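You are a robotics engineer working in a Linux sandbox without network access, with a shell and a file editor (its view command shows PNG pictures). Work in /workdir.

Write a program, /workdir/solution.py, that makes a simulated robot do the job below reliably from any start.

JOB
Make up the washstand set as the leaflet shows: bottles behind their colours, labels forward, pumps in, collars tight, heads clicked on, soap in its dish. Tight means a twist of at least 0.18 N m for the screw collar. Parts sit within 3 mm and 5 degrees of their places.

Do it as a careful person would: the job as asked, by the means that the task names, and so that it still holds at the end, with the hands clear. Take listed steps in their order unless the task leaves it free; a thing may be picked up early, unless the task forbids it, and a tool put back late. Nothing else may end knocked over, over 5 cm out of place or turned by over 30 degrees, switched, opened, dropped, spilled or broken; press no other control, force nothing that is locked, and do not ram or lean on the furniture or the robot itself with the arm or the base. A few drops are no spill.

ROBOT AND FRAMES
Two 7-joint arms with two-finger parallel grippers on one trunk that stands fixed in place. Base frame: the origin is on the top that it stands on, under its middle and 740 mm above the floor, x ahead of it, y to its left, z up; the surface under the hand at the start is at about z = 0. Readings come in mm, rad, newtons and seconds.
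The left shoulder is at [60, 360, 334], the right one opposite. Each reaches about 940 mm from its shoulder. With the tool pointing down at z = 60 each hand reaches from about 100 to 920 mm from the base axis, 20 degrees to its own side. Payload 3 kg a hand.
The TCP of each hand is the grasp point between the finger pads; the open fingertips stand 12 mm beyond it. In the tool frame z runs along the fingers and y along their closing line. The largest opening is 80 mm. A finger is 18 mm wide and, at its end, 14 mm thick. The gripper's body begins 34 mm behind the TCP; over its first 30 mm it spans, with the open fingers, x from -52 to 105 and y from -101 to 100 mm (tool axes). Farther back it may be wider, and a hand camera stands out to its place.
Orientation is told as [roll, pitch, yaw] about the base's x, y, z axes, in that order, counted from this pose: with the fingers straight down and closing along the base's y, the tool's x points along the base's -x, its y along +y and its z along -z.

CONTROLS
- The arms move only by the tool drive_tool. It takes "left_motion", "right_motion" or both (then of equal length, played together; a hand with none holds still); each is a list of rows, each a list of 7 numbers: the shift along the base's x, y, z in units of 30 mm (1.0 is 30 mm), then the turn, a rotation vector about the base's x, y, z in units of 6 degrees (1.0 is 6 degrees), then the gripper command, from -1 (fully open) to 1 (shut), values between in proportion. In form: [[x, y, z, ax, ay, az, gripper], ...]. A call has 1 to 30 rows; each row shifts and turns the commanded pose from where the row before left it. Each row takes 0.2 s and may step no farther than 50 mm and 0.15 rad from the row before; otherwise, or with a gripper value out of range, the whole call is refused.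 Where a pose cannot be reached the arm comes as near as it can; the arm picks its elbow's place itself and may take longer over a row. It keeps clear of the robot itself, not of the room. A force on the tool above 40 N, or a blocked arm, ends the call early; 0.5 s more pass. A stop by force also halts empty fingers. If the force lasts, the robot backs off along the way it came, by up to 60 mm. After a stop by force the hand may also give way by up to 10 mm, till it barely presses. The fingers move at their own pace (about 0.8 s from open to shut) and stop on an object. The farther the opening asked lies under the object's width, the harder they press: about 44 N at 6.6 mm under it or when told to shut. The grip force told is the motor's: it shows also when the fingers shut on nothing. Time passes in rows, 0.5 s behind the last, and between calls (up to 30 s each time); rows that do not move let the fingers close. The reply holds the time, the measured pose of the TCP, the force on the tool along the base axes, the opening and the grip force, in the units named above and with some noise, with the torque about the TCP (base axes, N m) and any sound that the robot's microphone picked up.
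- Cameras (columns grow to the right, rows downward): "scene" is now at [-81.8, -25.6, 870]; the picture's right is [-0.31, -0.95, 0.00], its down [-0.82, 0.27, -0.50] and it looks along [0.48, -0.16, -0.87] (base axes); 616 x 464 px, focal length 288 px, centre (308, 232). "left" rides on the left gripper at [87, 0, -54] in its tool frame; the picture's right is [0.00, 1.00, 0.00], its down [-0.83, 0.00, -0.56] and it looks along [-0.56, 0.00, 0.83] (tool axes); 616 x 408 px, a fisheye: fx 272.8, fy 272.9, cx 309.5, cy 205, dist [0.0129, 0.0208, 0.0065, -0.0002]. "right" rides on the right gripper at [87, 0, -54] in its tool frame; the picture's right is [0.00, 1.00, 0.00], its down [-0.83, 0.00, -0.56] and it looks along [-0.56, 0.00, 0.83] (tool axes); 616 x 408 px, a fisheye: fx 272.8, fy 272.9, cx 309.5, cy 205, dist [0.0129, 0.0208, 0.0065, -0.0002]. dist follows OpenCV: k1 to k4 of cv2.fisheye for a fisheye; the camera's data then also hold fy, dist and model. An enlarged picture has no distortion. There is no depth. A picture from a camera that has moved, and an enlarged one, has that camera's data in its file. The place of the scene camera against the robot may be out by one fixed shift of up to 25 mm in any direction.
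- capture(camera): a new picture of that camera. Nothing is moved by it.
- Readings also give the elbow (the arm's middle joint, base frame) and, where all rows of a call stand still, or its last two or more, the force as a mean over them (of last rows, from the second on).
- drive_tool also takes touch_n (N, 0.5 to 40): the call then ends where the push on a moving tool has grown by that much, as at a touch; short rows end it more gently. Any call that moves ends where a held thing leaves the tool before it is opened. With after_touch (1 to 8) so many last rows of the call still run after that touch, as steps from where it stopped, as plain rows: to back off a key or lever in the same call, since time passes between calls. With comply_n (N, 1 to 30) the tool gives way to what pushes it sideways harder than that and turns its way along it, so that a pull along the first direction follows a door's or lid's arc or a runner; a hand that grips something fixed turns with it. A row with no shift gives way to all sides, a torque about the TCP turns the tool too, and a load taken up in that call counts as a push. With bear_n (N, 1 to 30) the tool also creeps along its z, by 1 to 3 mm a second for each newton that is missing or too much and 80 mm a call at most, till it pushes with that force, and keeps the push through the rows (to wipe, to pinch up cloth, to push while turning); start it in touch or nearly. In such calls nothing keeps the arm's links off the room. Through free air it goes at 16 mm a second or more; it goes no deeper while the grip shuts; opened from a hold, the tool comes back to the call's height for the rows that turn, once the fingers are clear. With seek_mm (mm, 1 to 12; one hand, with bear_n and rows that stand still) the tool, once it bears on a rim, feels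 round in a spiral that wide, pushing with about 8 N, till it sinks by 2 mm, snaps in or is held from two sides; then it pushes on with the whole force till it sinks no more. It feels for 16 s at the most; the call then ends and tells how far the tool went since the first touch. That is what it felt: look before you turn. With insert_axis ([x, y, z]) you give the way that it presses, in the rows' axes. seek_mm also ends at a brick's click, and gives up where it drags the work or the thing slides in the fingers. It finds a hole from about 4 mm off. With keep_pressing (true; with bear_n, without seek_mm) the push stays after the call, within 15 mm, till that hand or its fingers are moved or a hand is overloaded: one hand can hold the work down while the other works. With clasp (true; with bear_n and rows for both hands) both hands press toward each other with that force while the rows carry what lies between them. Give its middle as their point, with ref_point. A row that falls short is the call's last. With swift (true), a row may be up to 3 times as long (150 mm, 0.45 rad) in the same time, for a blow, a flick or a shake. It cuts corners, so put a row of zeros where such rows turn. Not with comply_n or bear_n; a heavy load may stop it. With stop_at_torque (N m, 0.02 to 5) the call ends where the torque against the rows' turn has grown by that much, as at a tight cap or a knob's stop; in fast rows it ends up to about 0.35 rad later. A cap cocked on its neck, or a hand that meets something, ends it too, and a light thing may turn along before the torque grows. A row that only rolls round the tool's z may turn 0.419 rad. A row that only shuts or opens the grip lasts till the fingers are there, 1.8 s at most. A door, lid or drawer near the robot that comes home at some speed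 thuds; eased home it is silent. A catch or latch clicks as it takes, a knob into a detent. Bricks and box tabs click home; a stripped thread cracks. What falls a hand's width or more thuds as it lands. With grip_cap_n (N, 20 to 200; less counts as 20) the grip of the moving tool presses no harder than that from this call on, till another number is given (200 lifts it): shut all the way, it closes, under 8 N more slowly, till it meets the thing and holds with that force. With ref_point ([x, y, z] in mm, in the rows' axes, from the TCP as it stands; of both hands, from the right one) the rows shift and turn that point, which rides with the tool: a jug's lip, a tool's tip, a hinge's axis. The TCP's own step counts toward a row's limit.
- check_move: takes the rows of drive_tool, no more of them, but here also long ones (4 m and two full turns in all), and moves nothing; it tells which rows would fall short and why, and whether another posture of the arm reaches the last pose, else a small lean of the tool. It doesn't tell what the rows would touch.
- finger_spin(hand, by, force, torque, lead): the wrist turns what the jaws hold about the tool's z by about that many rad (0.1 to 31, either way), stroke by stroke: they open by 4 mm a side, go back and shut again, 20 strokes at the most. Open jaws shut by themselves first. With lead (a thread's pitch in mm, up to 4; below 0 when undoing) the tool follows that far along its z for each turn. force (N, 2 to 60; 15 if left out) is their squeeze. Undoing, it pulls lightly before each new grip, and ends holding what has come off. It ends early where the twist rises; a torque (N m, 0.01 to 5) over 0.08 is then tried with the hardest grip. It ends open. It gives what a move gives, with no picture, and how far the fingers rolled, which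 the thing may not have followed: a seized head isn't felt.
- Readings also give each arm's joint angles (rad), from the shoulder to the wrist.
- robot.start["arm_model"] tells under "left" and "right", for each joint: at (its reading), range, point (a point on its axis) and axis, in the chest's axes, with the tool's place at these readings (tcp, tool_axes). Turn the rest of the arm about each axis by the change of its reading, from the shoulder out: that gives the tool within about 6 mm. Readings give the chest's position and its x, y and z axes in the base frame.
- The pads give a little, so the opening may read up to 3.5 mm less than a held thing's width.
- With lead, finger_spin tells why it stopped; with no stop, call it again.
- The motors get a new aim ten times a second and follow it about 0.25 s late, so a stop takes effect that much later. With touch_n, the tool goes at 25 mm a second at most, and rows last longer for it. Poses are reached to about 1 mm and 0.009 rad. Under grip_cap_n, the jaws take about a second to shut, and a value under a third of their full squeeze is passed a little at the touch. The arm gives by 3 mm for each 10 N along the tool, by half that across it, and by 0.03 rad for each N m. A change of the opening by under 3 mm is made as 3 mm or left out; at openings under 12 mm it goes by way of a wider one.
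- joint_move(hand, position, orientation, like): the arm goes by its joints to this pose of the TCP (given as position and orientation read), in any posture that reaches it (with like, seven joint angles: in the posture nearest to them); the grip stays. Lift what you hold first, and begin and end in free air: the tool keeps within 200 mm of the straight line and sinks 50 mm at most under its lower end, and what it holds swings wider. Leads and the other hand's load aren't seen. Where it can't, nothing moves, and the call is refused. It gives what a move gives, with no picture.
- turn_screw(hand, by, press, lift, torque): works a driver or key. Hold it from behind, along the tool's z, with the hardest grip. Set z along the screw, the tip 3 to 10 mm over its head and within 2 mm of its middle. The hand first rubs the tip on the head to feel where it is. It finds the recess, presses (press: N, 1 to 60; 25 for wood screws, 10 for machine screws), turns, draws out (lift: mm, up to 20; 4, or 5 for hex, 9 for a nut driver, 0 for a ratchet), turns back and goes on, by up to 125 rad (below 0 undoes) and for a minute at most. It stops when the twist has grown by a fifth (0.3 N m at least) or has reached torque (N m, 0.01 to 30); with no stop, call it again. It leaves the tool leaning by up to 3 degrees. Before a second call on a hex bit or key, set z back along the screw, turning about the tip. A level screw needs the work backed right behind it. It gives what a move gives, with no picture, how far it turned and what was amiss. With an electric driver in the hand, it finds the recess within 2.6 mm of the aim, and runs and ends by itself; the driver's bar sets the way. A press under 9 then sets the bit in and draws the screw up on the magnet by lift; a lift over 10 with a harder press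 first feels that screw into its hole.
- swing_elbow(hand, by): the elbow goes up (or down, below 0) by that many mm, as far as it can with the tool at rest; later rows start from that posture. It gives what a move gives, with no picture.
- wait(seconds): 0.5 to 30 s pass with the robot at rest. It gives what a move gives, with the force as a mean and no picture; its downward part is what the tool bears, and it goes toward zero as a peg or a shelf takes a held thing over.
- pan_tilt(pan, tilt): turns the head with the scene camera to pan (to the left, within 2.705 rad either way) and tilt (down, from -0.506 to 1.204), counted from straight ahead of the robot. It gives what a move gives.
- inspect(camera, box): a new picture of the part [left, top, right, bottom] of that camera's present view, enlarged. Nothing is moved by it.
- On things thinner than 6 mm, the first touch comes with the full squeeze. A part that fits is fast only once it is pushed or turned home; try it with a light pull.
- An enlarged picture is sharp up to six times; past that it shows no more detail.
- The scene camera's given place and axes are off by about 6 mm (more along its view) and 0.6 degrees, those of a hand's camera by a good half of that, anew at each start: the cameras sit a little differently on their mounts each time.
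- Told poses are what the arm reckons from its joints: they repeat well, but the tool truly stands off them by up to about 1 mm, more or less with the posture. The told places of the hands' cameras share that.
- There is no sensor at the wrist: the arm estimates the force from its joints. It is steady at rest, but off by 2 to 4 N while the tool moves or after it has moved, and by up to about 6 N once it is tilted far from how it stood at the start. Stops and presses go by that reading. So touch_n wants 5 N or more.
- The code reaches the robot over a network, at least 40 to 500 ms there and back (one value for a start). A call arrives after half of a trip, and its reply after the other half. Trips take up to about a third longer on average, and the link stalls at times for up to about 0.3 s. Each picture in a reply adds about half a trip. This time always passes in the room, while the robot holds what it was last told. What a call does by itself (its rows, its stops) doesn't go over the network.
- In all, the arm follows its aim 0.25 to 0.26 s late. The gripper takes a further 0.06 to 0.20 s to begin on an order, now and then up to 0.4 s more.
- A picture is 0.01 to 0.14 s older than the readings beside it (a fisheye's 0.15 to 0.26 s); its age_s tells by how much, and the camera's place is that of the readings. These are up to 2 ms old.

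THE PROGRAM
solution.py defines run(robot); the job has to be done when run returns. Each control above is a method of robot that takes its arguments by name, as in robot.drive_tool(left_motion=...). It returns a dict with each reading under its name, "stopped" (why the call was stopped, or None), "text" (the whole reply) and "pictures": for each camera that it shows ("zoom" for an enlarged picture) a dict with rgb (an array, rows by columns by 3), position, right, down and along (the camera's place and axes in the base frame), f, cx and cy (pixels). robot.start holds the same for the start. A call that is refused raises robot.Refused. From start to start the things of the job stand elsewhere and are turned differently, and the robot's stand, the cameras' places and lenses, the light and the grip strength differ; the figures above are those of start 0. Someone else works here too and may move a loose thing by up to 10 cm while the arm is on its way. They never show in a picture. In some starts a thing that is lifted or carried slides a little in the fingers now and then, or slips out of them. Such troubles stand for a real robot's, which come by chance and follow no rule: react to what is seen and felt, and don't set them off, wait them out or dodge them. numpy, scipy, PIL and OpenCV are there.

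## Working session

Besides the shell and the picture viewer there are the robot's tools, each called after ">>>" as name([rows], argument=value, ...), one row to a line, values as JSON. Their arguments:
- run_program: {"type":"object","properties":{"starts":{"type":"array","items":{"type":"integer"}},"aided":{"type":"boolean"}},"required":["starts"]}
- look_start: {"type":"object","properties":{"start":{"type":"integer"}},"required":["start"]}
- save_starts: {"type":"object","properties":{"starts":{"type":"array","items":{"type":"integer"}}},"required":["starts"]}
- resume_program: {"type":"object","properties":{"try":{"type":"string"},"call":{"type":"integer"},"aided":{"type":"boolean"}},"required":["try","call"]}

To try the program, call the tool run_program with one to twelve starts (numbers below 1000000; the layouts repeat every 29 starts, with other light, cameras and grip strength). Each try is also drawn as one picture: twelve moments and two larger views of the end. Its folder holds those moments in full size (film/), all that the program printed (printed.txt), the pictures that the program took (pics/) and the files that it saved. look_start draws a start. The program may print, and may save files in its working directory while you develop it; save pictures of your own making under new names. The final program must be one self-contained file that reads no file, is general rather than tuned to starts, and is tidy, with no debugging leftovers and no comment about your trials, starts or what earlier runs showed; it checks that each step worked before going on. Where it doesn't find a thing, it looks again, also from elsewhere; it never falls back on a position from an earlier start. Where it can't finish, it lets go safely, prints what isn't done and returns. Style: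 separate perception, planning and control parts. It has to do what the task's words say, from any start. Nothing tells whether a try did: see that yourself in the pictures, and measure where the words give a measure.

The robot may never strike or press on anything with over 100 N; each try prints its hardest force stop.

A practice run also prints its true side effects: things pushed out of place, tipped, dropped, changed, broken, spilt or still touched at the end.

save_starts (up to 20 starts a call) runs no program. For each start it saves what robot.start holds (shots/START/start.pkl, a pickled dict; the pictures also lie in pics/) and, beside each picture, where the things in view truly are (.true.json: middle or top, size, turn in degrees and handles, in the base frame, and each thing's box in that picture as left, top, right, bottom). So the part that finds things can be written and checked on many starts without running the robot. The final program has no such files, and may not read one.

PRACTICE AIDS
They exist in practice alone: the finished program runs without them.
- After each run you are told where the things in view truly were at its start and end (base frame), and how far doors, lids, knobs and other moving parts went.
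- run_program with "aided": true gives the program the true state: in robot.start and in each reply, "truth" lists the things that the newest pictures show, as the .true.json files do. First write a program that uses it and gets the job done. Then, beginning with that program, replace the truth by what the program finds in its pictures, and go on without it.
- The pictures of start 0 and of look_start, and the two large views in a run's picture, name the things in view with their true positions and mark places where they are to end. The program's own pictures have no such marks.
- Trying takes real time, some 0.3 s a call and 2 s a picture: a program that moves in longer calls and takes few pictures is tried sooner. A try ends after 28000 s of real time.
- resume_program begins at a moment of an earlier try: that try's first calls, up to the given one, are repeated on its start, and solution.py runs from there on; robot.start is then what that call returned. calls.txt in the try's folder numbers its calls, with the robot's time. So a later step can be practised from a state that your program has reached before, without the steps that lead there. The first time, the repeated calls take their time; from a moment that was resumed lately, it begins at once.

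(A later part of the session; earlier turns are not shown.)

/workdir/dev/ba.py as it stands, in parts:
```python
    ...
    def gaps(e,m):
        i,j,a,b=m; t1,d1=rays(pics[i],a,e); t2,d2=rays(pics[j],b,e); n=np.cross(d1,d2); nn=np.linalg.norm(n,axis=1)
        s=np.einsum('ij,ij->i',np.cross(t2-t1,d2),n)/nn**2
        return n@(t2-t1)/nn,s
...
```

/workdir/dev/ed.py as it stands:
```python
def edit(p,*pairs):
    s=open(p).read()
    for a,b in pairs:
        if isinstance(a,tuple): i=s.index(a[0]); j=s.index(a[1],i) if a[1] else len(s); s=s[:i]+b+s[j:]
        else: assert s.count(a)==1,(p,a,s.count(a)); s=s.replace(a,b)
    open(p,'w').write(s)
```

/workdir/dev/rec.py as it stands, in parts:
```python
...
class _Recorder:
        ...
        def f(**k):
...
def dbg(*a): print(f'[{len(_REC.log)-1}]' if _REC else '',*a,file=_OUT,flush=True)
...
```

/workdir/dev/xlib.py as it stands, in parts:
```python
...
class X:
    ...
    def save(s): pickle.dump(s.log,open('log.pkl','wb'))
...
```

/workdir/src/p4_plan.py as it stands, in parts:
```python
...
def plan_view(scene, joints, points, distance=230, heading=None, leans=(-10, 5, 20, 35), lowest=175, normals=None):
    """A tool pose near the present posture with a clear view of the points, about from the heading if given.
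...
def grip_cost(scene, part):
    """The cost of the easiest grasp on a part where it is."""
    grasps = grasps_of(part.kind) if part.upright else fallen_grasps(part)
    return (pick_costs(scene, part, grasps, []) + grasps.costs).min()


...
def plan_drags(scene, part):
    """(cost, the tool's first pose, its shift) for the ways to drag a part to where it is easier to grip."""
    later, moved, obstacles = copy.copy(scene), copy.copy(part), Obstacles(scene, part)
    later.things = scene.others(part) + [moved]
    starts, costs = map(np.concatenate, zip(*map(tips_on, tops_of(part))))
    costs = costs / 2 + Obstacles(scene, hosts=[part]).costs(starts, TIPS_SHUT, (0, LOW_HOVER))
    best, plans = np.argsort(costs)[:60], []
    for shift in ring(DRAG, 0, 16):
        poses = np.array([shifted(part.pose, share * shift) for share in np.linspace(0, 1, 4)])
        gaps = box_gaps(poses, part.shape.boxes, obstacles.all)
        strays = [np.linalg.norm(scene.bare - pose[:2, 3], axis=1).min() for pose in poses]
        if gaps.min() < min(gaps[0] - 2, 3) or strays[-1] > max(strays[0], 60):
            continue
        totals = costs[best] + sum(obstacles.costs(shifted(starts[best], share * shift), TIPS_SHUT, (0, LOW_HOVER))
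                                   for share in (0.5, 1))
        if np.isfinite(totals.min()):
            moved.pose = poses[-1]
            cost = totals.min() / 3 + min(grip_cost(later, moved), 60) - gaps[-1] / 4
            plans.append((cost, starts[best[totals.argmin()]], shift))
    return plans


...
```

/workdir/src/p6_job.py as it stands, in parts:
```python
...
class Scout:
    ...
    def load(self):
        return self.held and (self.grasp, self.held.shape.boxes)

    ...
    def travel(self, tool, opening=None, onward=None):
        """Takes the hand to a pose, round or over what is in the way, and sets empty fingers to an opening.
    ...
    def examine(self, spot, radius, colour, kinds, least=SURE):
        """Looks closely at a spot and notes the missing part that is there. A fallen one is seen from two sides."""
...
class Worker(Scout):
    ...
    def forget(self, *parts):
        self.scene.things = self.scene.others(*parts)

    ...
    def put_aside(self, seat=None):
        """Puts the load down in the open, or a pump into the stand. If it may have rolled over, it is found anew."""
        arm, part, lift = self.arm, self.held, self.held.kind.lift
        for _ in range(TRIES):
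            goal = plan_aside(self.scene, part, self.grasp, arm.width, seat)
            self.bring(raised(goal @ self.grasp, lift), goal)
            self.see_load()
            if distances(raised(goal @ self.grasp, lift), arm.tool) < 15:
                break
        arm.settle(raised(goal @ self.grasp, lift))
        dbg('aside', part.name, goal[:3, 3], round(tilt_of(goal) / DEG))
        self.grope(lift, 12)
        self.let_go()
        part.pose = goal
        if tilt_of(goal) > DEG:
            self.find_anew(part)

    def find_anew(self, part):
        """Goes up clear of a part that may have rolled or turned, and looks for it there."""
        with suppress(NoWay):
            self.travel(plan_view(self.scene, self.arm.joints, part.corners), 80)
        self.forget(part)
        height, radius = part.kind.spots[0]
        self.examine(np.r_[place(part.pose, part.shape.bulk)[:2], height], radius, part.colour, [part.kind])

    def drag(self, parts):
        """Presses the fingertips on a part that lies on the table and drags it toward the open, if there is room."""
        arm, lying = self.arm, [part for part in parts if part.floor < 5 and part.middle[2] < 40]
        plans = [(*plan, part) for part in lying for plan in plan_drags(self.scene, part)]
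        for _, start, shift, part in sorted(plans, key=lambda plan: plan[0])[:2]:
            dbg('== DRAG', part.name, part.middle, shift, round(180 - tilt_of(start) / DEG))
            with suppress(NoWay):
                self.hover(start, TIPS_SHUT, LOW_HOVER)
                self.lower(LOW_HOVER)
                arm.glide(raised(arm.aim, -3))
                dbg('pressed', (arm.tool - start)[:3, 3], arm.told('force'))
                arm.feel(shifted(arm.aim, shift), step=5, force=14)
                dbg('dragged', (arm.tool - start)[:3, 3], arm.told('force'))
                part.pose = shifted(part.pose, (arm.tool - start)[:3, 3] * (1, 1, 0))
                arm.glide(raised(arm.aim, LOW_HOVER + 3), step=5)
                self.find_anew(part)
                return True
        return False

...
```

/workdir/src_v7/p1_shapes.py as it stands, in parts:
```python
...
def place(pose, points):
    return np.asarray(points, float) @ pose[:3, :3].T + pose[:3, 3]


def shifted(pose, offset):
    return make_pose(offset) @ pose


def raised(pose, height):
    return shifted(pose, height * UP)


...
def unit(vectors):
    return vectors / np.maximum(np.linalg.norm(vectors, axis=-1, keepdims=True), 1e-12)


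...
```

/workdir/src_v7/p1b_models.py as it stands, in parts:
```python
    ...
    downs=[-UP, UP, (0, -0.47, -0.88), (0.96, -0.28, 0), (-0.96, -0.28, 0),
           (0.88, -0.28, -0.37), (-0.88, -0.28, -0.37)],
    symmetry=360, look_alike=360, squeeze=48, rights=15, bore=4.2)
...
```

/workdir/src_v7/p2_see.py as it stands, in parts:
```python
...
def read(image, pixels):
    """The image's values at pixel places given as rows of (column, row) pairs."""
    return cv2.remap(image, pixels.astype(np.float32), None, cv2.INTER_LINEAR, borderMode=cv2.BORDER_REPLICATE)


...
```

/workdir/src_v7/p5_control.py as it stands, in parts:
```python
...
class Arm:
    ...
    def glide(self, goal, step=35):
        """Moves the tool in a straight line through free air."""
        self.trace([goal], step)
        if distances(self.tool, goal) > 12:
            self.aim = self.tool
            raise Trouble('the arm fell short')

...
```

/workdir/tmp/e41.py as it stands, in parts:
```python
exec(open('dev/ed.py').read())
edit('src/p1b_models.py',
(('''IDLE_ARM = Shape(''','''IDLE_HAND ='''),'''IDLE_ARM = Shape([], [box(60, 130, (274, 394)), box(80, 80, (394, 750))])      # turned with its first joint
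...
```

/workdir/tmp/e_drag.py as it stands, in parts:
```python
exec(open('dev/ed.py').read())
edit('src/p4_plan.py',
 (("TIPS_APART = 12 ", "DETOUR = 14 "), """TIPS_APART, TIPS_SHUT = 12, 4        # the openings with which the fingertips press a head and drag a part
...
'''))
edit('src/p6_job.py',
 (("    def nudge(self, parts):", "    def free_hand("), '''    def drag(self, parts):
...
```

```bash
cd /workdir && grep -n -B3 -A1 "dragged \[ *1.04\|dragged \[ *0.5  *-39\|dragged \[35.94\|dragged \[ *6.66" runs/048_start1/dbg.txt | cut -c1-260; python3 - <<'EOF'
import pickle
L=pickle.load(open('runs/048_start1/log.pkl','rb'))
for i,(n,k,r) in enumerate(L):
    if isinstance(r,dict) and r.get('stopped') and ('touch_n' not in k or k['touch_n']>10): print(i,k.get('touch_n'),r['stopped'][:200],r['right_force'])
EOF
```

```text
49-[140] spot black 0 [ 532. -612.   17.] collar 0.94 0.96 1.0 0 |err [ 0.5  1.5 -0.2] tilt 0.0/0
50-[140] == DRAG collar [ 531.46 -608.54    8.77] [ -0. -65.   0.] 0
51-[144] pressed [ 0.64 -0.06 -0.07] [-2.6, 0.1, 6.5]
52:[145] dragged [  1.04 -28.76   0.03] [-0.8, 0.3, 3.6]
53-[150] spot black 0 [ 532. -632.   17.] collar 0.85 0.97 1.0 0 |err [-0.4  0.1  0.4] tilt 0.0/0
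--
60-[160] == DRAG collar [ 477.1  -658.25    8.2 ] [ -0. -65.   0.] 0
61-[164] pressed [-0.3  -0.85  0.49] [-3.1, 1.2, 6.3]
62-[165] drive_tool: stopped in row 10 (right hand): the force on the tool passed its limit at 40 N (the readings are from after the stop); the commanded pose is now the measured one
63:[165] dragged [  0.5  -39.65   0.49] [0.0, -1.3, 0.6]
64-[170] spot black 0 [ 480. -688.   17.] collar 0.77 0.95 1.0 0 |err [-0.4  0.8  0.1] tilt 0.0/0
--
89-[246] spot pink 0 [ 424. -372.   17.] soap 1.0 1.0 1.0 0 |err [-0.1  0.9  0.2] yaw 0.2 tilt 0.0/0
90-[246] == DRAG soap [ 423.86 -375.08   12.22] [60.05 24.87  0.  ] 0
91-[250] pressed [ 0.24 -0.62 -0.12] [-1.4, -1.1, 7.8]
92:[251] dragged [35.94 13.78 -0.22] [-0.1, -1.7, -1.7]
93-[256] spot pink 0 [ 456. -360.   17.] soap 1.0 1.0 1.0 0 |err [ 0.1 -0.1  0.5] yaw 0.4 tilt 0.0/0
94-[256] RESULT soap [30. 13.  0.] tilt 0 0 found True
95-[256] == DRAG soap [ 454.14 -363.1    12.54] [24.87 60.05  0.  ] 0
96-[260] pressed [ 0.66 -0.2  -0.54] [-2.1, -1.6, 8.1]
97:[261] dragged [ 6.66 14.9  -0.34] [0.1, -1.7, -2.3]
98-[266] spot pink 0 [ 456. -348.   17.] soap 1.0 1.0 1.0 0 |err [-0.4  0.5  0.3] yaw -0.4 tilt 0.0/0
145 14 stopped in row 8 (right hand): the force on the tool changed by as much as was asked; the commanded pose now lies on the row's line, as far along as the tool got [-0.8, 0.3, 3.6]
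165 14 stopped in row 10 (right hand): the force on the tool passed its limit at 40 N (the readings are from after the stop); the commanded pose is now the measured one [0.0, -1.3, 0.6]
251 14 stopped in row 10 (right hand): the force on the tool changed by as much as was asked; the commanded pose now lies on the row's line, as far along as the tool got [-0.1, -1.7, -1.7]
261 14 stopped in row 5 (right hand): the force on the tool changed by as much as was asked; the commanded pose now lies on the row's line, as far along as the tool got [0.1, -1.7, -2.3]
```

View /workdir/runs/048_start6/film.png

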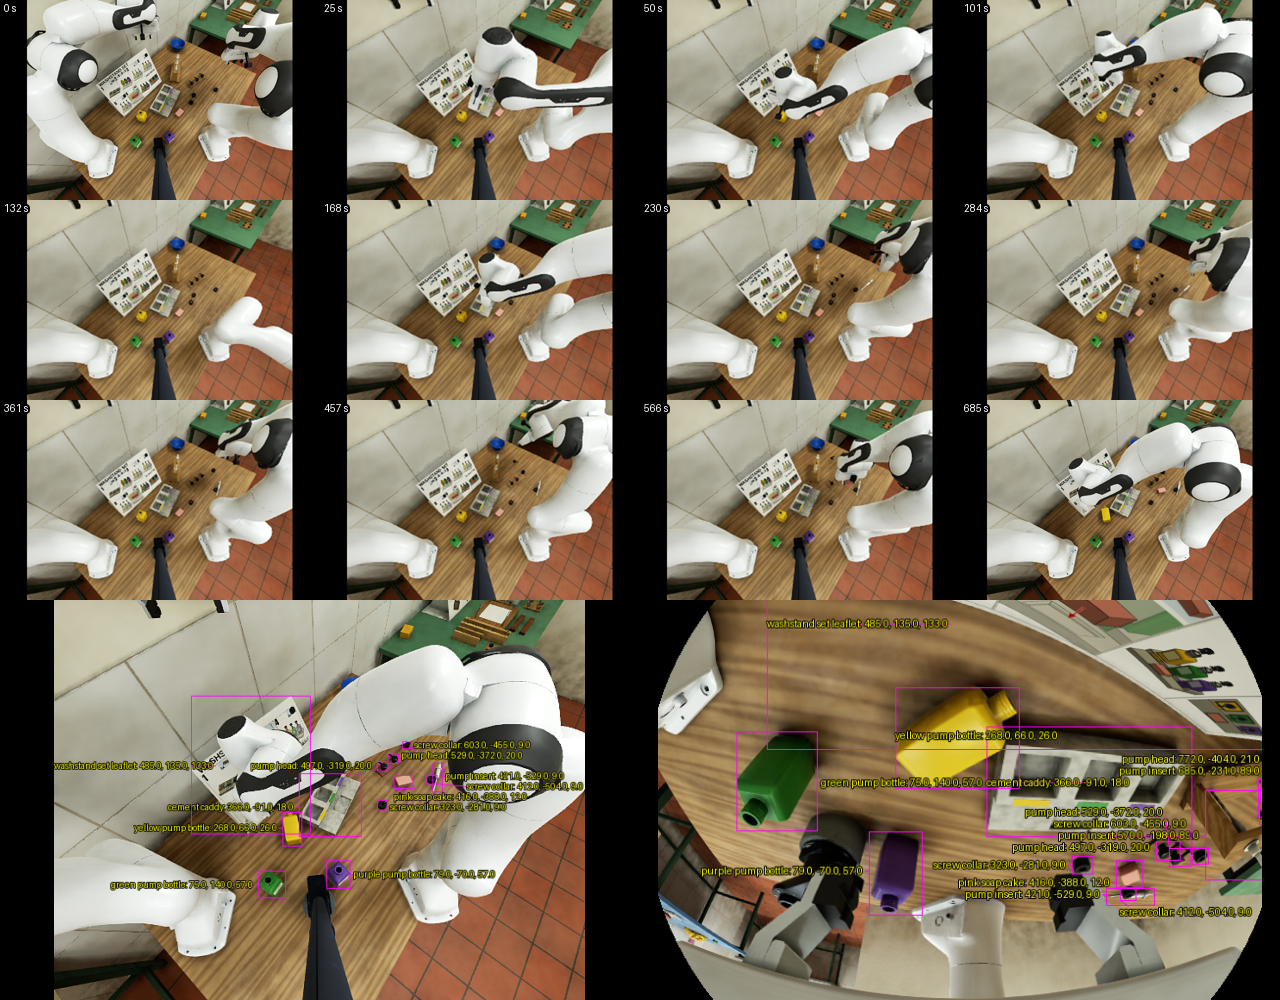

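```bash
cd /workdir && export OMP_NUM_THREADS=1 OPENBLAS_NUM_THREADS=1 && cat > tmp/e_drag2.py <<'EOF'
exec(open('dev/ed.py').read())
edit('src/p4_plan.py',
 ("""            cost = totals.min() / 3 + min(grip_cost(later, moved), 60) - gaps[-1] / 4
""", """            rolling = (not part.kind.look_alike) * abs(np.cross(part.pose[:3, 2], unit(shift))[2])
            cost = totals.min() / 3 + min(grip_cost(later, moved), 60) - gaps[-1] / 4 + 25 * rolling
"""))
edit('src/p6_job.py',
 (("    def find_anew(self, part):", "    def drag("), '''    def find_anew(self, part, *poses):
        """Goes up clear of a part that may have rolled or turned, and looks for it there, at need at more poses."""
        scene, (height, radius) = self.scene, part.kind.spots[0]
        with suppress(NoWay):
            self.travel(plan_view(scene, self.arm.joints, part.corners), 80)
        self.forget(part)
        count = len(scene.things)
        for pose in (part.pose, *poses):
            if len(scene.things) == count:
                self.examine(np.r_[place(pose, part.shape.bulk)[:2], height], radius, part.colour, [part.kind])

'''),
 ("arm.glide(raised(arm.aim, -3))\n                dbg('pressed'", "arm.glide(raised(arm.aim, -2.5))\n                dbg('pressed'"),
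 ("shift), step=5, force=14)", "shift), step=2.5, force=12)"),
 ("part.pose = shifted(part.pose, (arm.tool - start)[:3, 3] * (1, 1, 0))", "before, part.pose = part.pose, shifted(part.pose, (arm.tool - start)[:3, 3] * (1, 1, 0))"),
 ("                self.find_anew(part)\n                return True", "                self.find_anew(part, before)\n                return True"))
EOF
python3 tmp/e_drag2.py && python3 dev/build.py final && python3 dev/lint.py; ls runs/048_start6/film | tail -4; python3 - <<'EOF'
import pickle
from PIL import Image
import glob
L=pickle.load(open('runs/048_start6/log.pkl','rb'))
import re
t=open('runs/048_start6/dbg.txt').read().splitlines()
print('\n'.join(l[:170] for l in t if 'spot black' in l and '77' in l))
EOF
ls runs/048_start6/pics | grep zoom | sed -n 40,56p | tr '\n' ' '
```

```text
2756 lines
unused def run
08_361s.png
09_457s.png
10_566s.png
11_685s.png
[77] spot black 0 [ 412. -504.   17.] collar 0.96 0.98 1.0 0 |err [-1.4  0.4 -0.4] tilt 0.0/0
[224] spot black 0 [ 776. -416.   17.] head 0.92 0.94 1.0 67 |err [-1.5  1.2  0.3] yaw 3.4 tilt 67.2/67
[238] spot black 0 [ 772. -416.   17.] head 0.87 0.87 1.0 66 |err [-1.2  0.6 -0.6] yaw 2.0 tilt 66.0/67
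[248] spot black 0 [ 779.62 -349.72   17.  ] head 0.2 0.29 1.0 0 |err [ 7.7 22.6 -5.2] yaw 19.8 tilt 0.0/67
[250] spot black 0 [ 776. -400.   17.] head 0.64 0.67 1.0 67 |err [  0.4  17.3 -12. ] yaw -137.2 tilt 67.3/67
104_zoom.png 108_zoom.json 108_zoom.png 124_zoom.json 124_zoom.png 127_zoom.json 127_zoom.png 138_zoom.json 138_zoom.png 141_zoom.json 141_zoom.png 152_zoom.json 152_zoom.png 154_zoom.json 154_zoom.png 157_zoom.json 157_zoom.png 
```

```bash
cd /workdir && python3 - <<'EOF'
from PIL import Image
import glob
fs=[f for f in sorted(glob.glob('runs/048_start6/pics/*_zoom.png')) if 236<=int(f.split('/')[-1][:3])<=252]
print(fs)
ims=[Image.open(f).resize((300,300)) for f in fs[:4]]
o=Image.new('RGB',(300*len(ims),300))
for i,m in enumerate(ims): o.paste(m,(300*i,0))
o.save('tmp/a.png')
EOF
```

```text
['runs/048_start6/pics/247_zoom.png']
```

View /workdir/tmp/a.png

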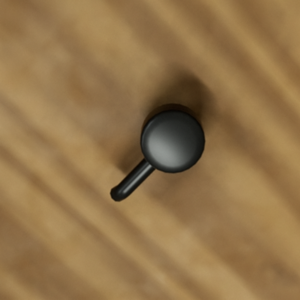

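```bash
cd /workdir && python3 - <<'EOF'
from PIL import Image
import glob
fs=[f for f in sorted(glob.glob('runs/048_start6/pics/*_zoom.png')) if 270<=int(f.split('/')[-1][:3])<=300]
print(fs)
ims=[Image.open(f).resize((250,250)) for f in fs[:5]]
o=Image.new('RGB',(250*len(ims),250))
for i,m in enumerate(ims): o.paste(m,(250*i,0))
o.save('tmp/a.png')
EOF
grep -n "^def identify" -A32 src/p3_find.py | cut -c1-140
```

```text
['runs/048_start6/pics/273_zoom.png', 'runs/048_start6/pics/275_zoom.png', 'runs/048_start6/pics/277_zoom.png', 'runs/048_start6/pics/288_zoom.png', 'runs/048_start6/pics/290_zoom.png', 'runs/048_start6/pics/295_zoom.png']
204:def identify(pictures, kinds, colour, spot, level, blockers):
205-    """The kind and the fit that best explain what is seen at a spot, resting about at a level.
206-
207-    The usual ways to rest are preferred. From above, only its bore tells that a part is upside down.
208-    """
209-    def guesses(kind, down):
210-        rest, sight = kind.shape.resting(down), spot - first.eye
211-        for angle in np.arange(0, (kind.look_alike or 1) if abs(down[2]) == 1 else 360, 15) * DEG:
212-            pose = flat_pose(0, 0, level + 4 * (kind is HEADS and down[2] == -1), angle) @ rest
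213-            bulk = place(pose, kind.shape.bulk)
214-            pose = shifted(pose, spot + sight * (bulk[2] - spot[2]) / sight[2] - bulk)
215-            yield slid_onto(first, kind.shape, colour, pose, 9 + kind.shape.radius / 2)
216-
217-    first, best = pictures[0], (-np.inf, None, Fit(None))
218-    for choice, count in ((np.s_[:1], 4), (np.s_[1:2], 4), (np.s_[2:], 8)):
219-        for kind in kinds:
220-            tries = sorted((guess for down in kind.downs[choice] for guess in guesses(kind, down)),
221-                           key=lambda guess: -guess[0])
222-            for _, pose in tries[:count]:
223-                slack = resting_slack(kind, pose, 0.3 if kind is BOTTLES and not level else 3, 0.1)
224-                fit = fit_pose(pictures, kind.shape, colour, pose, slack, blockers, COARSE[2:] + FINE)
225-                merit = fit.score - 0.06 * bool(choice.start)
226-                if pose[2, 2] < -0.9:
227-                    merit += 0.25 if fit.sharp > 0.7 and shows_bore(first, kind, fit.pose) else -0.25
228-                best = max(best, (merit, kind, fit), key=lambda entry: entry[0])
229-        if best[0] > 0.75 and best[2].sharp > 0.85 and (choice.start or not best[1].bore):
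230-            break
231-    return best[1:]
232-
233-
234-def fit_resting(picture, part, blockers):
235-    """Fits a loose part anew. If it doesn't suit as it was thought to rest, it may be propped up on something."""
236-    fits = []
```

View /workdir/tmp/a.png

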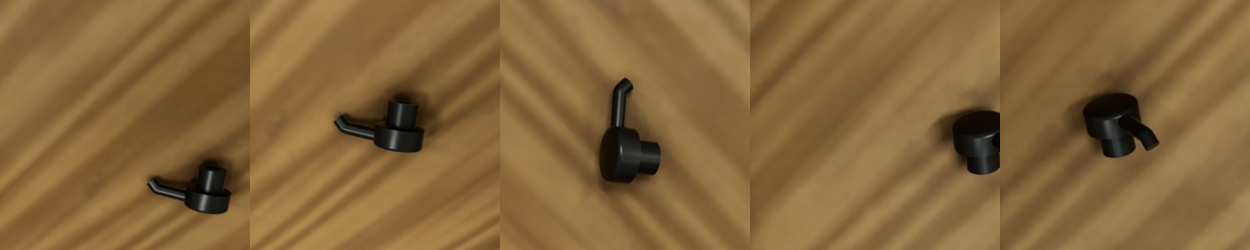

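```bash
cd /workdir && python3 - <<'EOF'
exec(open('dev/ed.py').read())
edit('src/p1b_models.py', ("(0.88, -0.28, -0.37), (-0.88, -0.28, -0.37)],", "(0.88, -0.28, -0.37), (-0.88, -0.28, -0.37), (0, 0.92, -0.39)],"))
EOF
python3 dev/build.py final && python3 dev/lint.py && cp solution.py tmp/final_d.py && rm -rf src_v7 && cp -r src src_v7 && grep -c "dbg\|truth" solution.py
```

```text
2756 lines
unused def run
0
```

>>> run_program(starts=[200,201,202,203,204,205,206,207,208,209])

```text
start 200: the program ran to its end; ended at 1399 s after 861 calls; force stops 0; side effects: none; picture: runs/049_start200/film.png
truly, at the start (base frame, mm): cement caddy middle [250.0, -216.0, 18.0], turned 126.0 degrees; yellow pump bottle middle [355.0, 150.0, 57.0], turned -36.0 degrees; pump insert middle [473.0, -485.0, 89.0], turned -106.0 degrees; green pump bottle middle [177.0, 111.0, 57.0], turned -130.0 degrees; pump insert middle [456.0, -543.0, 89.0], turned -106.0 degrees; purple pump bottle middle [357.0, 14.0, 57.0], turned -49.0 degrees; pump insert middle [440.0, -601.0, 89.0], turned -106.0 degrees; pink soap cake middle [161.0, 18.0, 12.0], turned -113.0 degrees; screw collar middle [196.0, -427.0, 9.0], turned -85.0 degrees; pump head middle [333.0, -438.0, 20.0], turned 98.0 degrees; screw collar middle [125.0, -494.0, 9.0], turned -45.0 degrees; pump head middle [342.0, -499.0, 20.0], turned 98.0 degrees; screw collar middle [229.0, -532.0, 9.0], turned -93.0 degrees; pump head middle [331.0, -553.0, 20.0], turned 96.0 degrees; washstand set leaflet middle [609.0, -186.0, 133.0], turned -74.0 degrees; pump stand middle [456.0, -543.0, 62.0], turned -106.0 degrees
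truly, at the end (base frame, mm): cement caddy middle [250.0, -216.0, 18.0], turned 126.0 degrees; yellow pump bottle middle [269.0, -301.0, 69.0], turned 126.0 degrees; pump insert middle [269.0, -301.0, 89.0], turned -91.0 degrees; green pump bottle middle [221.0, -237.0, 69.0], turned 125.0 degrees; pump insert middle [176.0, -172.0, 89.0], turned -52.0 degrees; purple pump bottle middle [176.0, -171.0, 69.0], turned 125.0 degrees; pump insert middle [221.0, -237.0, 89.0], turned -30.0 degrees; pink soap cake middle [286.0, -189.0, 24.0], turned -54.0 degrees; screw collar middle [269.0, -301.0, 121.0], turned 117.0 degrees; pump head middle [231.0, -230.0, 159.0], turned 126.0 degrees; screw collar middle [176.0, -171.0, 121.0], turned -157.0 degrees; pump head middle [278.0, -295.0, 159.0], turned 125.0 degrees; screw collar middle [221.0, -237.0, 121.0], turned -90.0 degrees; pump head middle [185.0, -165.0, 159.0], turned 125.0 degrees; washstand set leaflet middle [609.0, -186.0, 133.0], turned -74.0 degrees; peg board middle [330.0, -499.0, 8.0], turned -82.0 degrees
Mishap: the move was stopped: stopped in row 4 (right hand): the held thing left the tool; the commanded pose is now the measured one.
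The washstand set is made up.

start 201: the program ran to its end; ended at 1670 s after 956 calls; force stops 0; side effects: none; picture: runs/049_start201/film.png
truly, at the start (base frame, mm): cement caddy middle [268.0, -219.0, 18.0], turned -116.0 degrees; yellow pump bottle middle [353.0, 114.0, 57.0], turned -59.0 degrees; pump insert middle [422.0, -484.0, 89.0], turned -61.0 degrees; green pump bottle middle [260.0, 138.0, 57.0], turned -127.0 degrees; pump insert middle [451.0, -537.0, 89.0], turned -61.0 degrees; purple pump bottle middle [292.0, -22.0, 57.0], turned -73.0 degrees; pump insert middle [480.0, -589.0, 89.0], turned -61.0 degrees; pink soap cake middle [164.0, 36.0, 12.0], turned 176.0 degrees; screw collar middle [219.0, -421.0, 9.0], turned -90.0 degrees; pump head middle [316.0, -437.0, 20.0], turned 93.0 degrees; screw collar middle [160.0, -507.0, 9.0], turned -95.0 degrees; pump head middle [319.0, -498.0, 20.0], turned 93.0 degrees; screw collar middle [236.0, -544.0, 9.0], turned -77.0 degrees; pump head middle [323.0, -560.0, 20.0], turned 93.0 degrees; pump stand middle [451.0, -537.0, 62.0], turned -61.0 degrees; washstand set leaflet middle [555.0, -104.0, 133.0], turned -84.0 degrees
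truly, at the end (base frame, mm): cement caddy middle [268.0, -219.0, 18.0], turned -116.0 degrees; yellow pump bottle middle [334.0, -163.0, 69.0], turned -117.0 degrees; pump insert middle [334.0, -163.0, 89.0], turned 149.0 degrees; green pump bottle middle [299.0, -234.0, 69.0], turned -117.0 degrees; pump insert middle [299.0, -234.0, 89.0], turned 89.0 degrees; purple pump bottle middle [264.0, -306.0, 69.0], turned -117.0 degrees; pump insert middle [264.0, -305.0, 89.0], turned -13.0 degrees; pink soap cake middle [228.0, -200.0, 24.0], turned -116.0 degrees; screw collar middle [334.0, -163.0, 121.0], turned 177.0 degrees; pump head middle [323.0, -157.0, 159.0], turned -116.0 degrees; screw collar middle [299.0, -234.0, 121.0], turned 126.0 degrees; pump head middle [289.0, -228.0, 159.0], turned -118.0 degrees; screw collar middle [264.0, -306.0, 121.0], turned 48.0 degrees; pump head middle [253.0, -300.0, 159.0], turned -116.0 degrees; washstand set leaflet middle [555.0, -104.0, 133.0], turned -84.0 degrees; peg board middle [307.0, -497.0, 8.0], turned -87.0 degrees
Mishap: the move was stopped: stopped in row 8 (right hand): the held thing left the tool; the commanded pose is now the measured one.
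Mishap: the soap sits badly in the fingers.
The washstand set is made up.

start 202: the program ran to its end; ended at 1166 s after 672 calls; force stops 0; side effects: none; picture: runs/049_start202/film.png
truly, at the start (base frame, mm): cement caddy middle [383.0, -297.0, 18.0], turned 59.0 degrees; yellow pump bottle middle [233.0, 135.0, 57.0], turned 147.0 degrees; pump insert middle [640.0, -299.0, 89.0], turned -43.0 degrees; green pump bottle middle [144.0, -174.0, 57.0], turned -57.0 degrees; pump insert middle [684.0, -340.0, 89.0], turned -43.0 degrees; purple pump bottle middle [279.0, 9.0, 57.0], turned -149.0 degrees; pump insert middle [727.0, -381.0, 89.0], turned -43.0 degrees; pink soap cake middle [291.0, -148.0, 12.0], turned 29.0 degrees; screw collar middle [479.0, -424.0, 9.0], turned -76.0 degrees; pump head middle [534.0, -371.0, 20.0], turned 149.0 degrees; screw collar middle [492.0, -525.0, 9.0], turned -177.0 degrees; pump head middle [587.0, -403.0, 20.0], turned 149.0 degrees; screw collar middle [402.0, -561.0, 9.0], turned -75.0 degrees; pump head middle [642.0, -453.0, 20.0], turned -119.0 degrees; washstand set leaflet middle [532.0, 92.0, 133.0], turned -49.0 degrees; peg board middle [581.0, -413.0, 8.0], turned -31.0 degrees
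truly, at the end (base frame, mm): cement caddy middle [383.0, -297.0, 18.0], turned 59.0 degrees; yellow pump bottle middle [311.0, -347.0, 69.0], turned 58.0 degrees; pump insert middle [353.0, -279.0, 89.0], turned -46.0 degrees; green pump bottle middle [353.0, -279.0, 69.0], turned 58.0 degrees; pump insert middle [311.0, -347.0, 89.0], turned 20.0 degrees; purple pump bottle middle [395.0, -211.0, 69.0], turned 58.0 degrees; pump insert middle [395.0, -211.0, 89.0], turned -166.0 degrees; pink soap cake middle [421.0, -321.0, 24.0], turned -122.0 degrees; screw collar middle [395.0, -211.0, 121.0], turned 79.0 degrees; pump head middle [321.0, -353.0, 159.0], turned 59.0 degrees; screw collar middle [311.0, -347.0, 121.0], turned 16.0 degrees; pump head middle [363.0, -285.0, 159.0], turned 59.0 degrees; screw collar middle [353.0, -279.0, 121.0], turned 64.0 degrees; pump head middle [405.0, -218.0, 159.0], turned 56.0 degrees; peg board middle [581.0, -413.0, 8.0], turned -31.0 degrees; pump stand middle [684.0, -340.0, 62.0], turned -43.0 degrees
The washstand set is made up.

start 203: the program ran to its end; ended at 1112 s after 642 calls; force stops 0; side effects: none; picture: runs/049_start203/film.png
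truly, at the start (base frame, mm): cement caddy middle [432.0, -274.0, 18.0], turned 50.0 degrees; yellow pump bottle middle [255.0, 68.0, 57.0], turned 28.0 degrees; pump insert middle [614.0, -295.0, 89.0], turned -46.0 degrees; green pump bottle middle [140.0, 29.0, 57.0], turned -28.0 degrees; pump insert middle [656.0, -338.0, 89.0], turned -46.0 degrees; purple pump bottle middle [329.0, -16.0, 57.0], turned -161.0 degrees; pump insert middle [698.0, -381.0, 89.0], turned -46.0 degrees; pink soap cake middle [115.0, -130.0, 12.0], turned 127.0 degrees; screw collar middle [402.0, -482.0, 9.0], turned -61.0 degrees; pump head middle [535.0, -356.0, 20.0], turned 24.0 degrees; screw collar middle [458.0, -516.0, 9.0], turned -18.0 degrees; pump head middle [583.0, -405.0, 20.0], turned 138.0 degrees; screw collar middle [487.0, -596.0, 9.0], turned -19.0 degrees; pump head middle [629.0, -447.0, 20.0], turned 138.0 degrees; washstand set leaflet middle [560.0, 8.0, 133.0], turned -51.0 degrees; pump stand middle [656.0, -338.0, 62.0], turned -46.0 degrees
truly, at the end (base frame, mm): cement caddy middle [432.0, -274.0, 18.0], turned 50.0 degrees; yellow pump bottle middle [354.0, -312.0, 69.0], turned 50.0 degrees; pump insert middle [405.0, -252.0, 89.0], turned -108.0 degrees; green pump bottle middle [405.0, -251.0, 69.0], turned 50.0 degrees; pump insert middle [457.0, -190.0, 89.0], turned -129.0 degrees; purple pump bottle middle [457.0, -189.0, 69.0], turned 49.0 degrees; pump insert middle [354.0, -312.0, 89.0], turned 46.0 degrees; pink soap cake middle [467.0, -302.0, 24.0], turned -130.0 degrees; screw collar middle [457.0, -189.0, 121.0], turned -176.0 degrees; pump head middle [466.0, -197.0, 159.0], turned 51.0 degrees; screw collar middle [354.0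, -312.0, 121.0], turned 51.0 degrees; pump head middle [414.0, -259.0, 159.0], turned 50.0 degrees; screw collar middle [405.0, -251.0, 121.0], turned -134.0 degrees; pump head middle [363.0, -319.0, 159.0], turned 50.0 degrees; peg board middle [575.0, -414.0, 8.0], turned -42.0 degrees; pump stand middle [656.0, -338.0, 62.0], turned -46.0 degrees
Mishap: the arm was stopped: stopped (right hand): the held thing left the tool; the commanded pose is now the measured one.
The washstand set is made up.

start 204: the program ran to its end; ended at 1281 s after 743 calls; force stops 0; side effects: none; picture: runs/049_start204/film.png
truly, at the start (base frame, mm): cement caddy middle [378.0, -187.0, 18.0], turned 27.0 degrees; yellow pump bottle middle [247.0, 101.0, 57.0], turned -62.0 degrees; pump insert middle [612.0, -267.0, 89.0], turned -35.0 degrees; green pump bottle middle [156.0, -37.0, 57.0], turned -53.0 degrees; pump insert middle [661.0, -301.0, 89.0], turned -35.0 degrees; purple pump bottle middle [189.0, -136.0, 57.0], turned -20.0 degrees; pump insert middle [710.0, -336.0, 89.0], turned -35.0 degrees; pink soap cake middle [320.0, 25.0, 12.0], turned 50.0 degrees; screw collar middle [313.0, -449.0, 9.0], turned -108.0 degrees; pump head middle [528.0, -325.0, 20.0], turned 131.0 degrees; screw collar middle [392.0, -540.0, 9.0], turned -61.0 degrees; pump head middle [569.0, -371.0, 20.0], turned 131.0 degrees; screw collar middle [539.0, -556.0, 9.0], turned -19.0 degrees; pump head middle [610.0, -418.0, 20.0], turned 131.0 degrees; washstand set leaflet middle [590.0, 36.0, 133.0], turned -41.0 degrees; peg board middle [560.0, -379.0, 8.0], turned -49.0 degrees
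truly, at the end (base frame, mm): cement caddy middle [379.0, -187.0, 18.0], turned 27.0 degrees; yellow pump bottle middle [291.0, -191.0, 69.0], turned 27.0 degrees; pump insert middle [435.0, -119.0, 89.0], turned 72.0 degrees; green pump bottle middle [363.0, -156.0, 69.0], turned 26.0 degrees; pump insert middle [363.0, -156.0, 89.0], turned 13.0 degrees; purple pump bottle middle [435.0, -119.0, 69.0], turned 26.0 degrees; pump insert middle [291.0, -191.0, 89.0], turned 3.0 degrees; pink soap cake middle [399.0, -227.0, 24.0], turned -153.0 degrees; screw collar middle [435.0, -119.0, 121.0], turned 102.0 degrees; pump head middle [296.0, -201.0, 159.0], turned 28.0 degrees; screw collar middle [291.0, -191.0, 121.0], turned 150.0 degrees; pump head middle [440.0, -130.0, 159.0], turned 28.0 degrees; screw collar middle [363.0, -156.0, 121.0], turned 153.0 degrees; pump head middle [368.0, -166.0, 159.0], turned 27.0 degrees; peg board middle [560.0, -380.0, 8.0], turned -49.0 degrees; washstand set leaflet middle [590.0, 36.0, 133.0], turned -41.0 degrees
Mishap: the collar is not where it was.
Mishap: the arm was stopped: stopped (right hand): the held thing left the tool; the commanded pose is now the measured one.
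Mishap: no black head was found.
Mishap: the hand did not get down to the head.
The washstand set is made up.

start 205: the program ran to its end; ended at 1049 s after 606 calls; force stops 0; side effects: none; picture: runs/049_start205/film.png
truly, at the start (base frame, mm): cement caddy middle [397.0, -240.0, 18.0], turned -176.0 degrees; yellow pump bottle middle [214.0, 63.0, 57.0], turned -174.0 degrees; pump insert middle [647.0, -322.0, 89.0], turned -51.0 degrees; green pump bottle middle [101.0, -58.0, 57.0], turned 8.0 degrees; pump insert middle [685.0, -368.0, 89.0], turned -51.0 degrees; purple pump bottle middle [357.0, 0.0, 57.0], turned -139.0 degrees; pump insert middle [723.0, -414.0, 89.0], turned -51.0 degrees; pink soap cake middle [170.0, -133.0, 12.0], turned -139.0 degrees; screw collar middle [331.0, -430.0, 9.0], turned -67.0 degrees; pump head middle [551.0, -377.0, 20.0], turned 135.0 degrees; screw collar middle [523.0, -485.0, 9.0], turned -28.0 degrees; pump head middle [595.0, -421.0, 20.0], turned 135.0 degrees; screw collar middle [426.0, -549.0, 9.0], turned -28.0 degrees; pump head middle [639.0, -464.0, 20.0], turned 135.0 degrees; washstand set leaflet middle [607.0, 13.0, 133.0], turned -42.0 degrees; peg board middle [587.0, -429.0, 8.0], turned -45.0 degrees
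truly, at the end (base frame, mm): cement caddy middle [397.0, -240.0, 18.0], turned -176.0 degrees; yellow pump bottle middle [480.0, -268.0, 69.0], turned -176.0 degrees; pump insert middle [320.0, -281.0, 89.0], turned 140.0 degrees; green pump bottle middle [400.0, -274.0, 69.0], turned -176.0 degrees; pump insert middle [480.0, -268.0, 89.0], turned 66.0 degrees; purple pump bottle middle [320.0, -281.0, 69.0], turned -176.0 degrees; pump insert middle [400.0, -274.0, 89.0], turned -169.0 degrees; pink soap cake middle [394.0, -197.0, 24.0], turned -175.0 degrees; screw collar middle [480.0, -268.0, 121.0], turned 1.0 degrees; pump head middle [479.0, -256.0, 159.0], turned -175.0 degrees; screw collar middle [400.0, -274.0, 121.0], turned 178.0 degrees; pump head middle [399.0, -263.0, 159.0], turned -176.0 degrees; screw collar middle [320.0, -281.0, 121.0], turned 16.0 degrees; pump head middle [320.0, -270.0, 159.0], turned -176.0 degrees; washstand set leaflet middle [607.0, 13.0, 133.0], turned -42.0 degrees; pump stand middle [685.0, -368.0, 62.0], turned -51.0 degrees
The washstand set is made up.

start 206: the program ran to its end; ended at 1259 s after 690 calls; force stops 0; side effects: none; picture: runs/049_start206/film.png
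truly, at the start (base frame, mm): cement caddy middle [284.0, -171.0, 18.0], turned 164.0 degrees; yellow pump bottle middle [204.0, 154.0, 57.0], turned -43.0 degrees; pump insert middle [527.0, -245.0, 89.0], turned -32.0 degrees; green pump bottle middle [103.0, 84.0, 57.0], turned -64.0 degrees; pump insert middle [579.0, -276.0, 89.0], turned -32.0 degrees; purple pump bottle middle [302.0, 74.0, 57.0], turned 15.0 degrees; pump insert middle [630.0, -308.0, 89.0], turned -32.0 degrees; pink soap cake middle [396.0, -26.0, 12.0], turned 147.0 degrees; screw collar middle [375.0, -393.0, 9.0], turned -28.0 degrees; pump head middle [441.0, -300.0, 20.0], turned 134.0 degrees; screw collar middle [340.0, -472.0, 9.0], turned -48.0 degrees; pump head middle [484.0, -344.0, 20.0], turned 134.0 degrees; screw collar middle [435.0, -438.0, 9.0], turned -102.0 degrees; pump head middle [531.0, -396.0, 20.0], turned -35.0 degrees; washstand set leaflet middle [527.0, 77.0, 133.0], turned -48.0 degrees; peg board middle [476.0, -353.0, 8.0], turned -46.0 degrees
truly, at the end (base frame, mm): cement caddy middle [285.0, -171.0, 18.0], turned 164.0 degrees; yellow pump bottle middle [352.0, -225.0, 69.0], turned 164.0 degrees; pump insert middle [352.0, -225.0, 89.0], turned -33.0 degrees; green pump bottle middle [275.0, -205.0, 69.0], turned 163.0 degrees; pump insert middle [274.0, -204.0, 89.0], turned -5.0 degrees; purple pump bottle middle [198.0, -183.0, 69.0], turned 164.0 degrees; pump insert middle [198.0, -183.0, 89.0], turned 44.0 degrees; pink soap cake middle [296.0, -128.0, 24.0], turned -15.0 degrees; screw collar middle [275.0, -205.0, 121.0], turned 152.0 degrees; pump head middle [355.0, -213.0, 159.0], turned 164.0 degrees; screw collar middle [352.0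, -225.0, 121.0], turned -133.0 degrees; pump head middle [277.0, -193.0, 159.0], turned 165.0 degrees; screw collar middle [198.0, -183.0, 121.0], turned 154.0 degrees; pump head middle [201.0, -171.0, 159.0], turned 165.0 degrees; washstand set leaflet middle [527.0, 77.0, 133.0], turned -48.0 degrees; pump stand middle [579.0, -276.0, 62.0], turned -32.0 degrees
The washstand set is made up.

start 207: the program ran to its end; ended at 1039 s after 639 calls; force stops 0; side effects: none; picture: runs/049_start207/film.png
truly, at the start (base frame, mm): cement caddy middle [440.0, -195.0, 18.0], turned 178.0 degrees; yellow pump bottle middle [279.0, 30.0, 57.0], turned 137.0 degrees; pump insert middle [648.0, -320.0, 89.0], turned -57.0 degrees; green pump bottle middle [118.0, 23.0, 57.0], turned -15.0 degrees; pump insert middle [681.0, -371.0, 89.0], turned -57.0 degrees; purple pump bottle middle [207.0, -147.0, 57.0], turned 176.0 degrees; pump insert middle [714.0, -421.0, 89.0], turned -57.0 degrees; pink soap cake middle [321.0, -388.0, 12.0], turned 165.0 degrees; screw collar middle [444.0, -477.0, 9.0], turned -42.0 degrees; pump head middle [556.0, -424.0, 20.0], turned 166.0 degrees; screw collar middle [354.0, -480.0, 9.0], turned -43.0 degrees; pump head middle [599.0, -471.0, 20.0], turned -84.0 degrees; screw collar middle [503.0, -526.0, 9.0], turned -84.0 degrees; pump head middle [647.0, -507.0, 20.0], turned 132.0 degrees; washstand set leaflet middle [594.0, 47.0, 133.0], turned -45.0 degrees; peg board middle [597.0, -469.0, 8.0], turned -48.0 degrees
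truly, at the end (base frame, mm): cement caddy middle [440.0, -195.0, 18.0], turned 178.0 degrees; yellow pump bottle middle [519.0, -232.0, 69.0], turned 178.0 degrees; pump insert middle [519.0, -232.0, 89.0], turned 162.0 degrees; green pump bottle middle [439.0, -229.0, 69.0], turned 178.0 degrees; pump insert middle [439.0, -229.0, 89.0], turned 103.0 degrees; purple pump bottle middle [359.0, -228.0, 69.0], turned 178.0 degrees; pump insert middle [359.0, -227.0, 89.0], turned -63.0 degrees; pink soap cake middle [444.0, -152.0, 24.0], turned -2.0 degrees; screw collar middle [439.0, -229.0, 121.0], turned 88.0 degrees; pump head middle [360.0, -215.0, 159.0], turned 177.0 degrees; screw collar middle [519.0, -232.0, 121.0], turned -177.0 degrees; pump head middle [439.0, -218.0, 159.0], turned 178.0 degrees; screw collar middle [359.0, -228.0, 121.0], turned -87.0 degrees; pump head middle [520.0, -220.0, 159.0], turned 178.0 degrees; washstand set leaflet middle [594.0, 47.0, 133.0], turned -45.0 degrees; pump stand middle [681.0, -370.0, 62.0], turned -57.0 degrees
The washstand set is made up.

start 208: the program ran to its end; ended at 1315 s after 641 calls; force stops 0; side effects: none; picture: runs/049_start208/film.png
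truly, at the start (base frame, mm): cement caddy middle [383.0, -258.0, 18.0], turned 128.0 degrees; yellow pump bottle middle [162.0, -81.0, 57.0], turned -35.0 degrees; pump insert middle [639.0, -345.0, 89.0], turned -36.0 degrees; green pump bottle middle [100.0, -158.0, 57.0], turned -37.0 degrees; pump insert middle [687.0, -381.0, 89.0], turned -36.0 degrees; purple pump bottle middle [275.0, -95.0, 57.0], turned -54.0 degrees; pump insert middle [735.0, -417.0, 89.0], turned -36.0 degrees; pink soap cake middle [362.0, 103.0, 12.0], turned -155.0 degrees; screw collar middle [374.0, -486.0, 9.0], turned -25.0 degrees; pump head middle [572.0, -390.0, 20.0], turned 40.0 degrees; screw collar middle [498.0, -458.0, 9.0], turned 91.0 degrees; pump head middle [603.0, -454.0, 20.0], turned -134.0 degrees; screw collar middle [482.0, -569.0, 9.0], turned -14.0 degrees; pump head middle [654.0, -490.0, 20.0], turned 129.0 degrees; washstand set leaflet middle [609.0, -36.0, 133.0], turned -44.0 degrees; peg board middle [606.0, -449.0, 8.0], turned -51.0 degrees
truly, at the end (base frame, mm): cement caddy middle [383.0, -258.0, 18.0], turned 128.0 degrees; yellow pump bottle middle [405.0, -342.0, 69.0], turned 128.0 degrees; pump insert middle [405.0, -342.0, 89.0], turned 123.0 degrees; green pump bottle middle [356.0, -280.0, 69.0], turned 127.0 degrees; pump insert middle [306.0, -216.0, 89.0], turned -144.0 degrees; purple pump bottle middle [306.0, -216.0, 69.0], turned 127.0 degrees; pump insert middle [355.0, -279.0, 89.0], turned -65.0 degrees; pink soap cake middle [417.0, -230.0, 24.0], turned 128.0 degrees; screw collar middle [405.0, -342.0, 121.0], turned 172.0 degrees; pump head middle [365.0, -272.0, 159.0], turned 127.0 degrees; screw collar middle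 [356.0, -280.0, 121.0], turned -155.0 degrees; pump head middle [414.0, -334.0, 159.0], turned 130.0 degrees; screw collar middle [306.0, -216.0, 121.0], turned 39.0 degrees; pump head middle [315.0, -209.0, 159.0], turned 129.0 degrees; washstand set leaflet middle [609.0, -36.0, 133.0], turned -44.0 degrees; peg board middle [606.0, -449.0, 8.0], turned -51.0 degrees
Mishap: the collar is not where it was.
The washstand set is made up.

start 209: the program ran to its end; ended at 1119 s after 603 calls; force stops 0; side effects: none; picture: runs/049_start209/film.png
truly, at the start (base frame, mm): cement caddy middle [366.0, -91.0, 18.0], turned -33.0 degrees; yellow pump bottle middle [243.0, 93.0, 57.0], turned 62.0 degrees; pump insert middle [570.0, -198.0, 89.0], turned -16.0 degrees; green pump bottle middle [75.0, 140.0, 57.0], turned -41.0 degrees; pump insert middle [627.0, -215.0, 89.0], turned -16.0 degrees; purple pump bottle middle [79.0, -70.0, 57.0], turned -57.0 degrees; pump insert middle [685.0, -231.0, 89.0], turned -16.0 degrees; pink soap cake middle [250.0, -175.0, 12.0], turned 130.0 degrees; screw collar middle [323.0, -281.0, 9.0], turned -73.0 degrees; pump head middle [497.0, -319.0, 20.0], turned 122.0 degrees; screw collar middle [385.0, -317.0, 9.0], turned -17.0 degrees; pump head middle [529.0, -372.0, 20.0], turned 122.0 degrees; screw collar middle [412.0, -504.0, 9.0], turned -46.0 degrees; pump head middle [562.0, -424.0, 20.0], turned 122.0 degrees; washstand set leaflet middle [485.0, 135.0, 133.0], turned -48.0 degrees; peg board middle [519.0, -378.0, 8.0], turned -58.0 degrees
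truly, at the end (base frame, mm): cement caddy middle [366.0, -91.0, 18.0], turned -33.0 degrees; yellow pump bottle middle [318.0, -19.0, 69.0], turned -35.0 degrees; pump insert middle [317.0, -18.0, 89.0], turned 10.0 degrees; green pump bottle middle [385.0, -62.0, 69.0], turned -34.0 degrees; pump insert middle [384.0, -62.0, 89.0], turned 45.0 degrees; purple pump bottle middle [452.0, -105.0, 69.0], turned -34.0 degrees; pump insert middle [452.0, -105.0, 89.0], turned 55.0 degrees; pink soap cake middle [341.0, -129.0, 24.0], turned -33.0 degrees; screw collar middle [452.0, -105.0, 121.0], turned 132.0 degrees; pump head middle [311.0, -28.0, 159.0], turned -33.0 degrees; screw collar middle [385.0, -62.0, 121.0], turned 102.0 degrees; pump head middle [378.0, -72.0, 159.0], turned -32.0 degrees; screw collar middle [318.0, -19.0, 121.0], turned 65.0 degrees; pump head middle [445.0, -115.0, 159.0], turned -33.0 degrees; pump stand middle [627.0, -215.0, 62.0], turned -16.0 degrees; washstand set leaflet middle [485.0, 135.0, 133.0], turned -48.0 degrees
The washstand set is made up.
```

```bash
cd /workdir && cat > tmp/chk.py <<'EOF'
import numpy as np,sys
def check(D):
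    for s,(c,b,soap,h) in D.items():
        a=np.radians(c[2]); R=np.array([[np.cos(a),np.sin(a)],[-np.sin(a),np.cos(a)]]); loc=lambda p:R@(np.array(p[:2])-c[:2]); dy=lambda y,m=360:(y-c[2]+m/2)%m-m/2
        bo=[np.linalg.norm(loc(p)-(80*round(loc(p)[0]/80),35.4)) for p in b]
        print(s,'pockets',[round(loc(p)[0]/80) for p in b],'bottle off %.1f mm %d deg'%(max(bo),max(abs(dy(p[2])) for p in b)),'| soap %.1f mm %d deg'%(np.linalg.norm(loc(soap)-(0,-45)),abs(dy(soap[2],180))),'| spouts',max(abs(dy(y)) for y in h))
if __name__=='__main__':
  check({
200:((250,-216,126),[(269,-301,126),(221,-237,125),(176,-171,125)],(286,-189,-54),(126,125,125)),
201:((268,-219,-116),[(334,-163,-117),(299,-234,-117),(264,-306,-117)],(228,-200,-116),(-116,-118,-116)),
202:((383,-297,59),[(311,-347,58),(353,-279,58),(395,-211,58)],(421,-321,-122),(59,59,56)),
203:((432,-274,50),[(354,-312,50),(405,-251,50),(457,-189,49)],(467,-302,-130),(51,50,50)),
204:((379,-187,27),[(291,-191,27),(363,-156,26),(435,-119,26)],(399,-227,-153),(28,28,27)),
205:((397,-240,-176),[(480,-268,-176),(400,-274,-176),(320,-281,-176)],(394,-197,-175),(-175,-176,-176)),
206:((285,-171,164),[(352,-225,164),(275,-205,163),(198,-183,164)],(296,-128,-15),(164,165,165)),
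207:((440,-195,178),[(519,-232,178),(439,-229,178),(359,-228,178)],(444,-152,-2),(177,178,178)),
208:((383,-258,128),[(405,-342,128),(356,-280,127),(306,-216,127)],(417,-230,128),(127,130,129)),
209:((366,-91,-33),[(318,-19,-35),(385,-62,-34),(452,-105,-34)],(341,-129,-33),(-33,-32,-33))})
EOF
python3 tmp/chk.py; python3 - <<'EOF'
from PIL import Image
import glob
o=Image.new('RGB',(1300,520))
for i,s in enumerate(range(200,210)):
    f=sorted(glob.glob(f'runs/049_start{s}/pics/*_zoom.png'),key=lambda f:int(f.split('/')[-1].split('_')[0]))[-1]
    o.paste(Image.open(f).resize((260,260)),(260*(i%5),260*(i//5)))
o.save('tmp/a.png')
EOF
```

```text
200 pockets [-1, 0, 1] bottle off 2.0 mm 1 deg | soap 0.7 mm 0 deg | spouts 1.0
201 pockets [-1, 0, 1] bottle off 1.0 mm 1 deg | soap 0.9 mm 0 deg | spouts 2.0
202 pockets [-1, 0, 1] bottle off 1.4 mm 1 deg | soap 1.0 mm 1 deg | spouts 3.0
203 pockets [-1, 0, 1] bottle off 1.2 mm 1 deg | soap 1.1 mm 0 deg | spouts 1.0
204 pockets [-1, 0, 1] bottle off 1.0 mm 1 deg | soap 0.4 mm 0 deg | spouts 1.0
205 pockets [-1, 0, 1] bottle off 1.9 mm 0 deg | soap 1.9 mm 1 deg | spouts 1.0
206 pockets [-1, 0, 1] bottle off 2.1 mm 1 deg | soap 1.4 mm 1 deg | spouts 1.0
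207 pockets [-1, 0, 1] bottle off 1.4 mm 0 deg | soap 3.1 mm 0 deg | spouts 1.0
208 pockets [-1, 0, 1] bottle off 1.1 mm 1 deg | soap 1.5 mm 0 deg | spouts 2.0
209 pockets [-1, 0, 1] bottle off 1.3 mm 2 deg | soap 0.6 mm 0 deg | spouts 1.0
```

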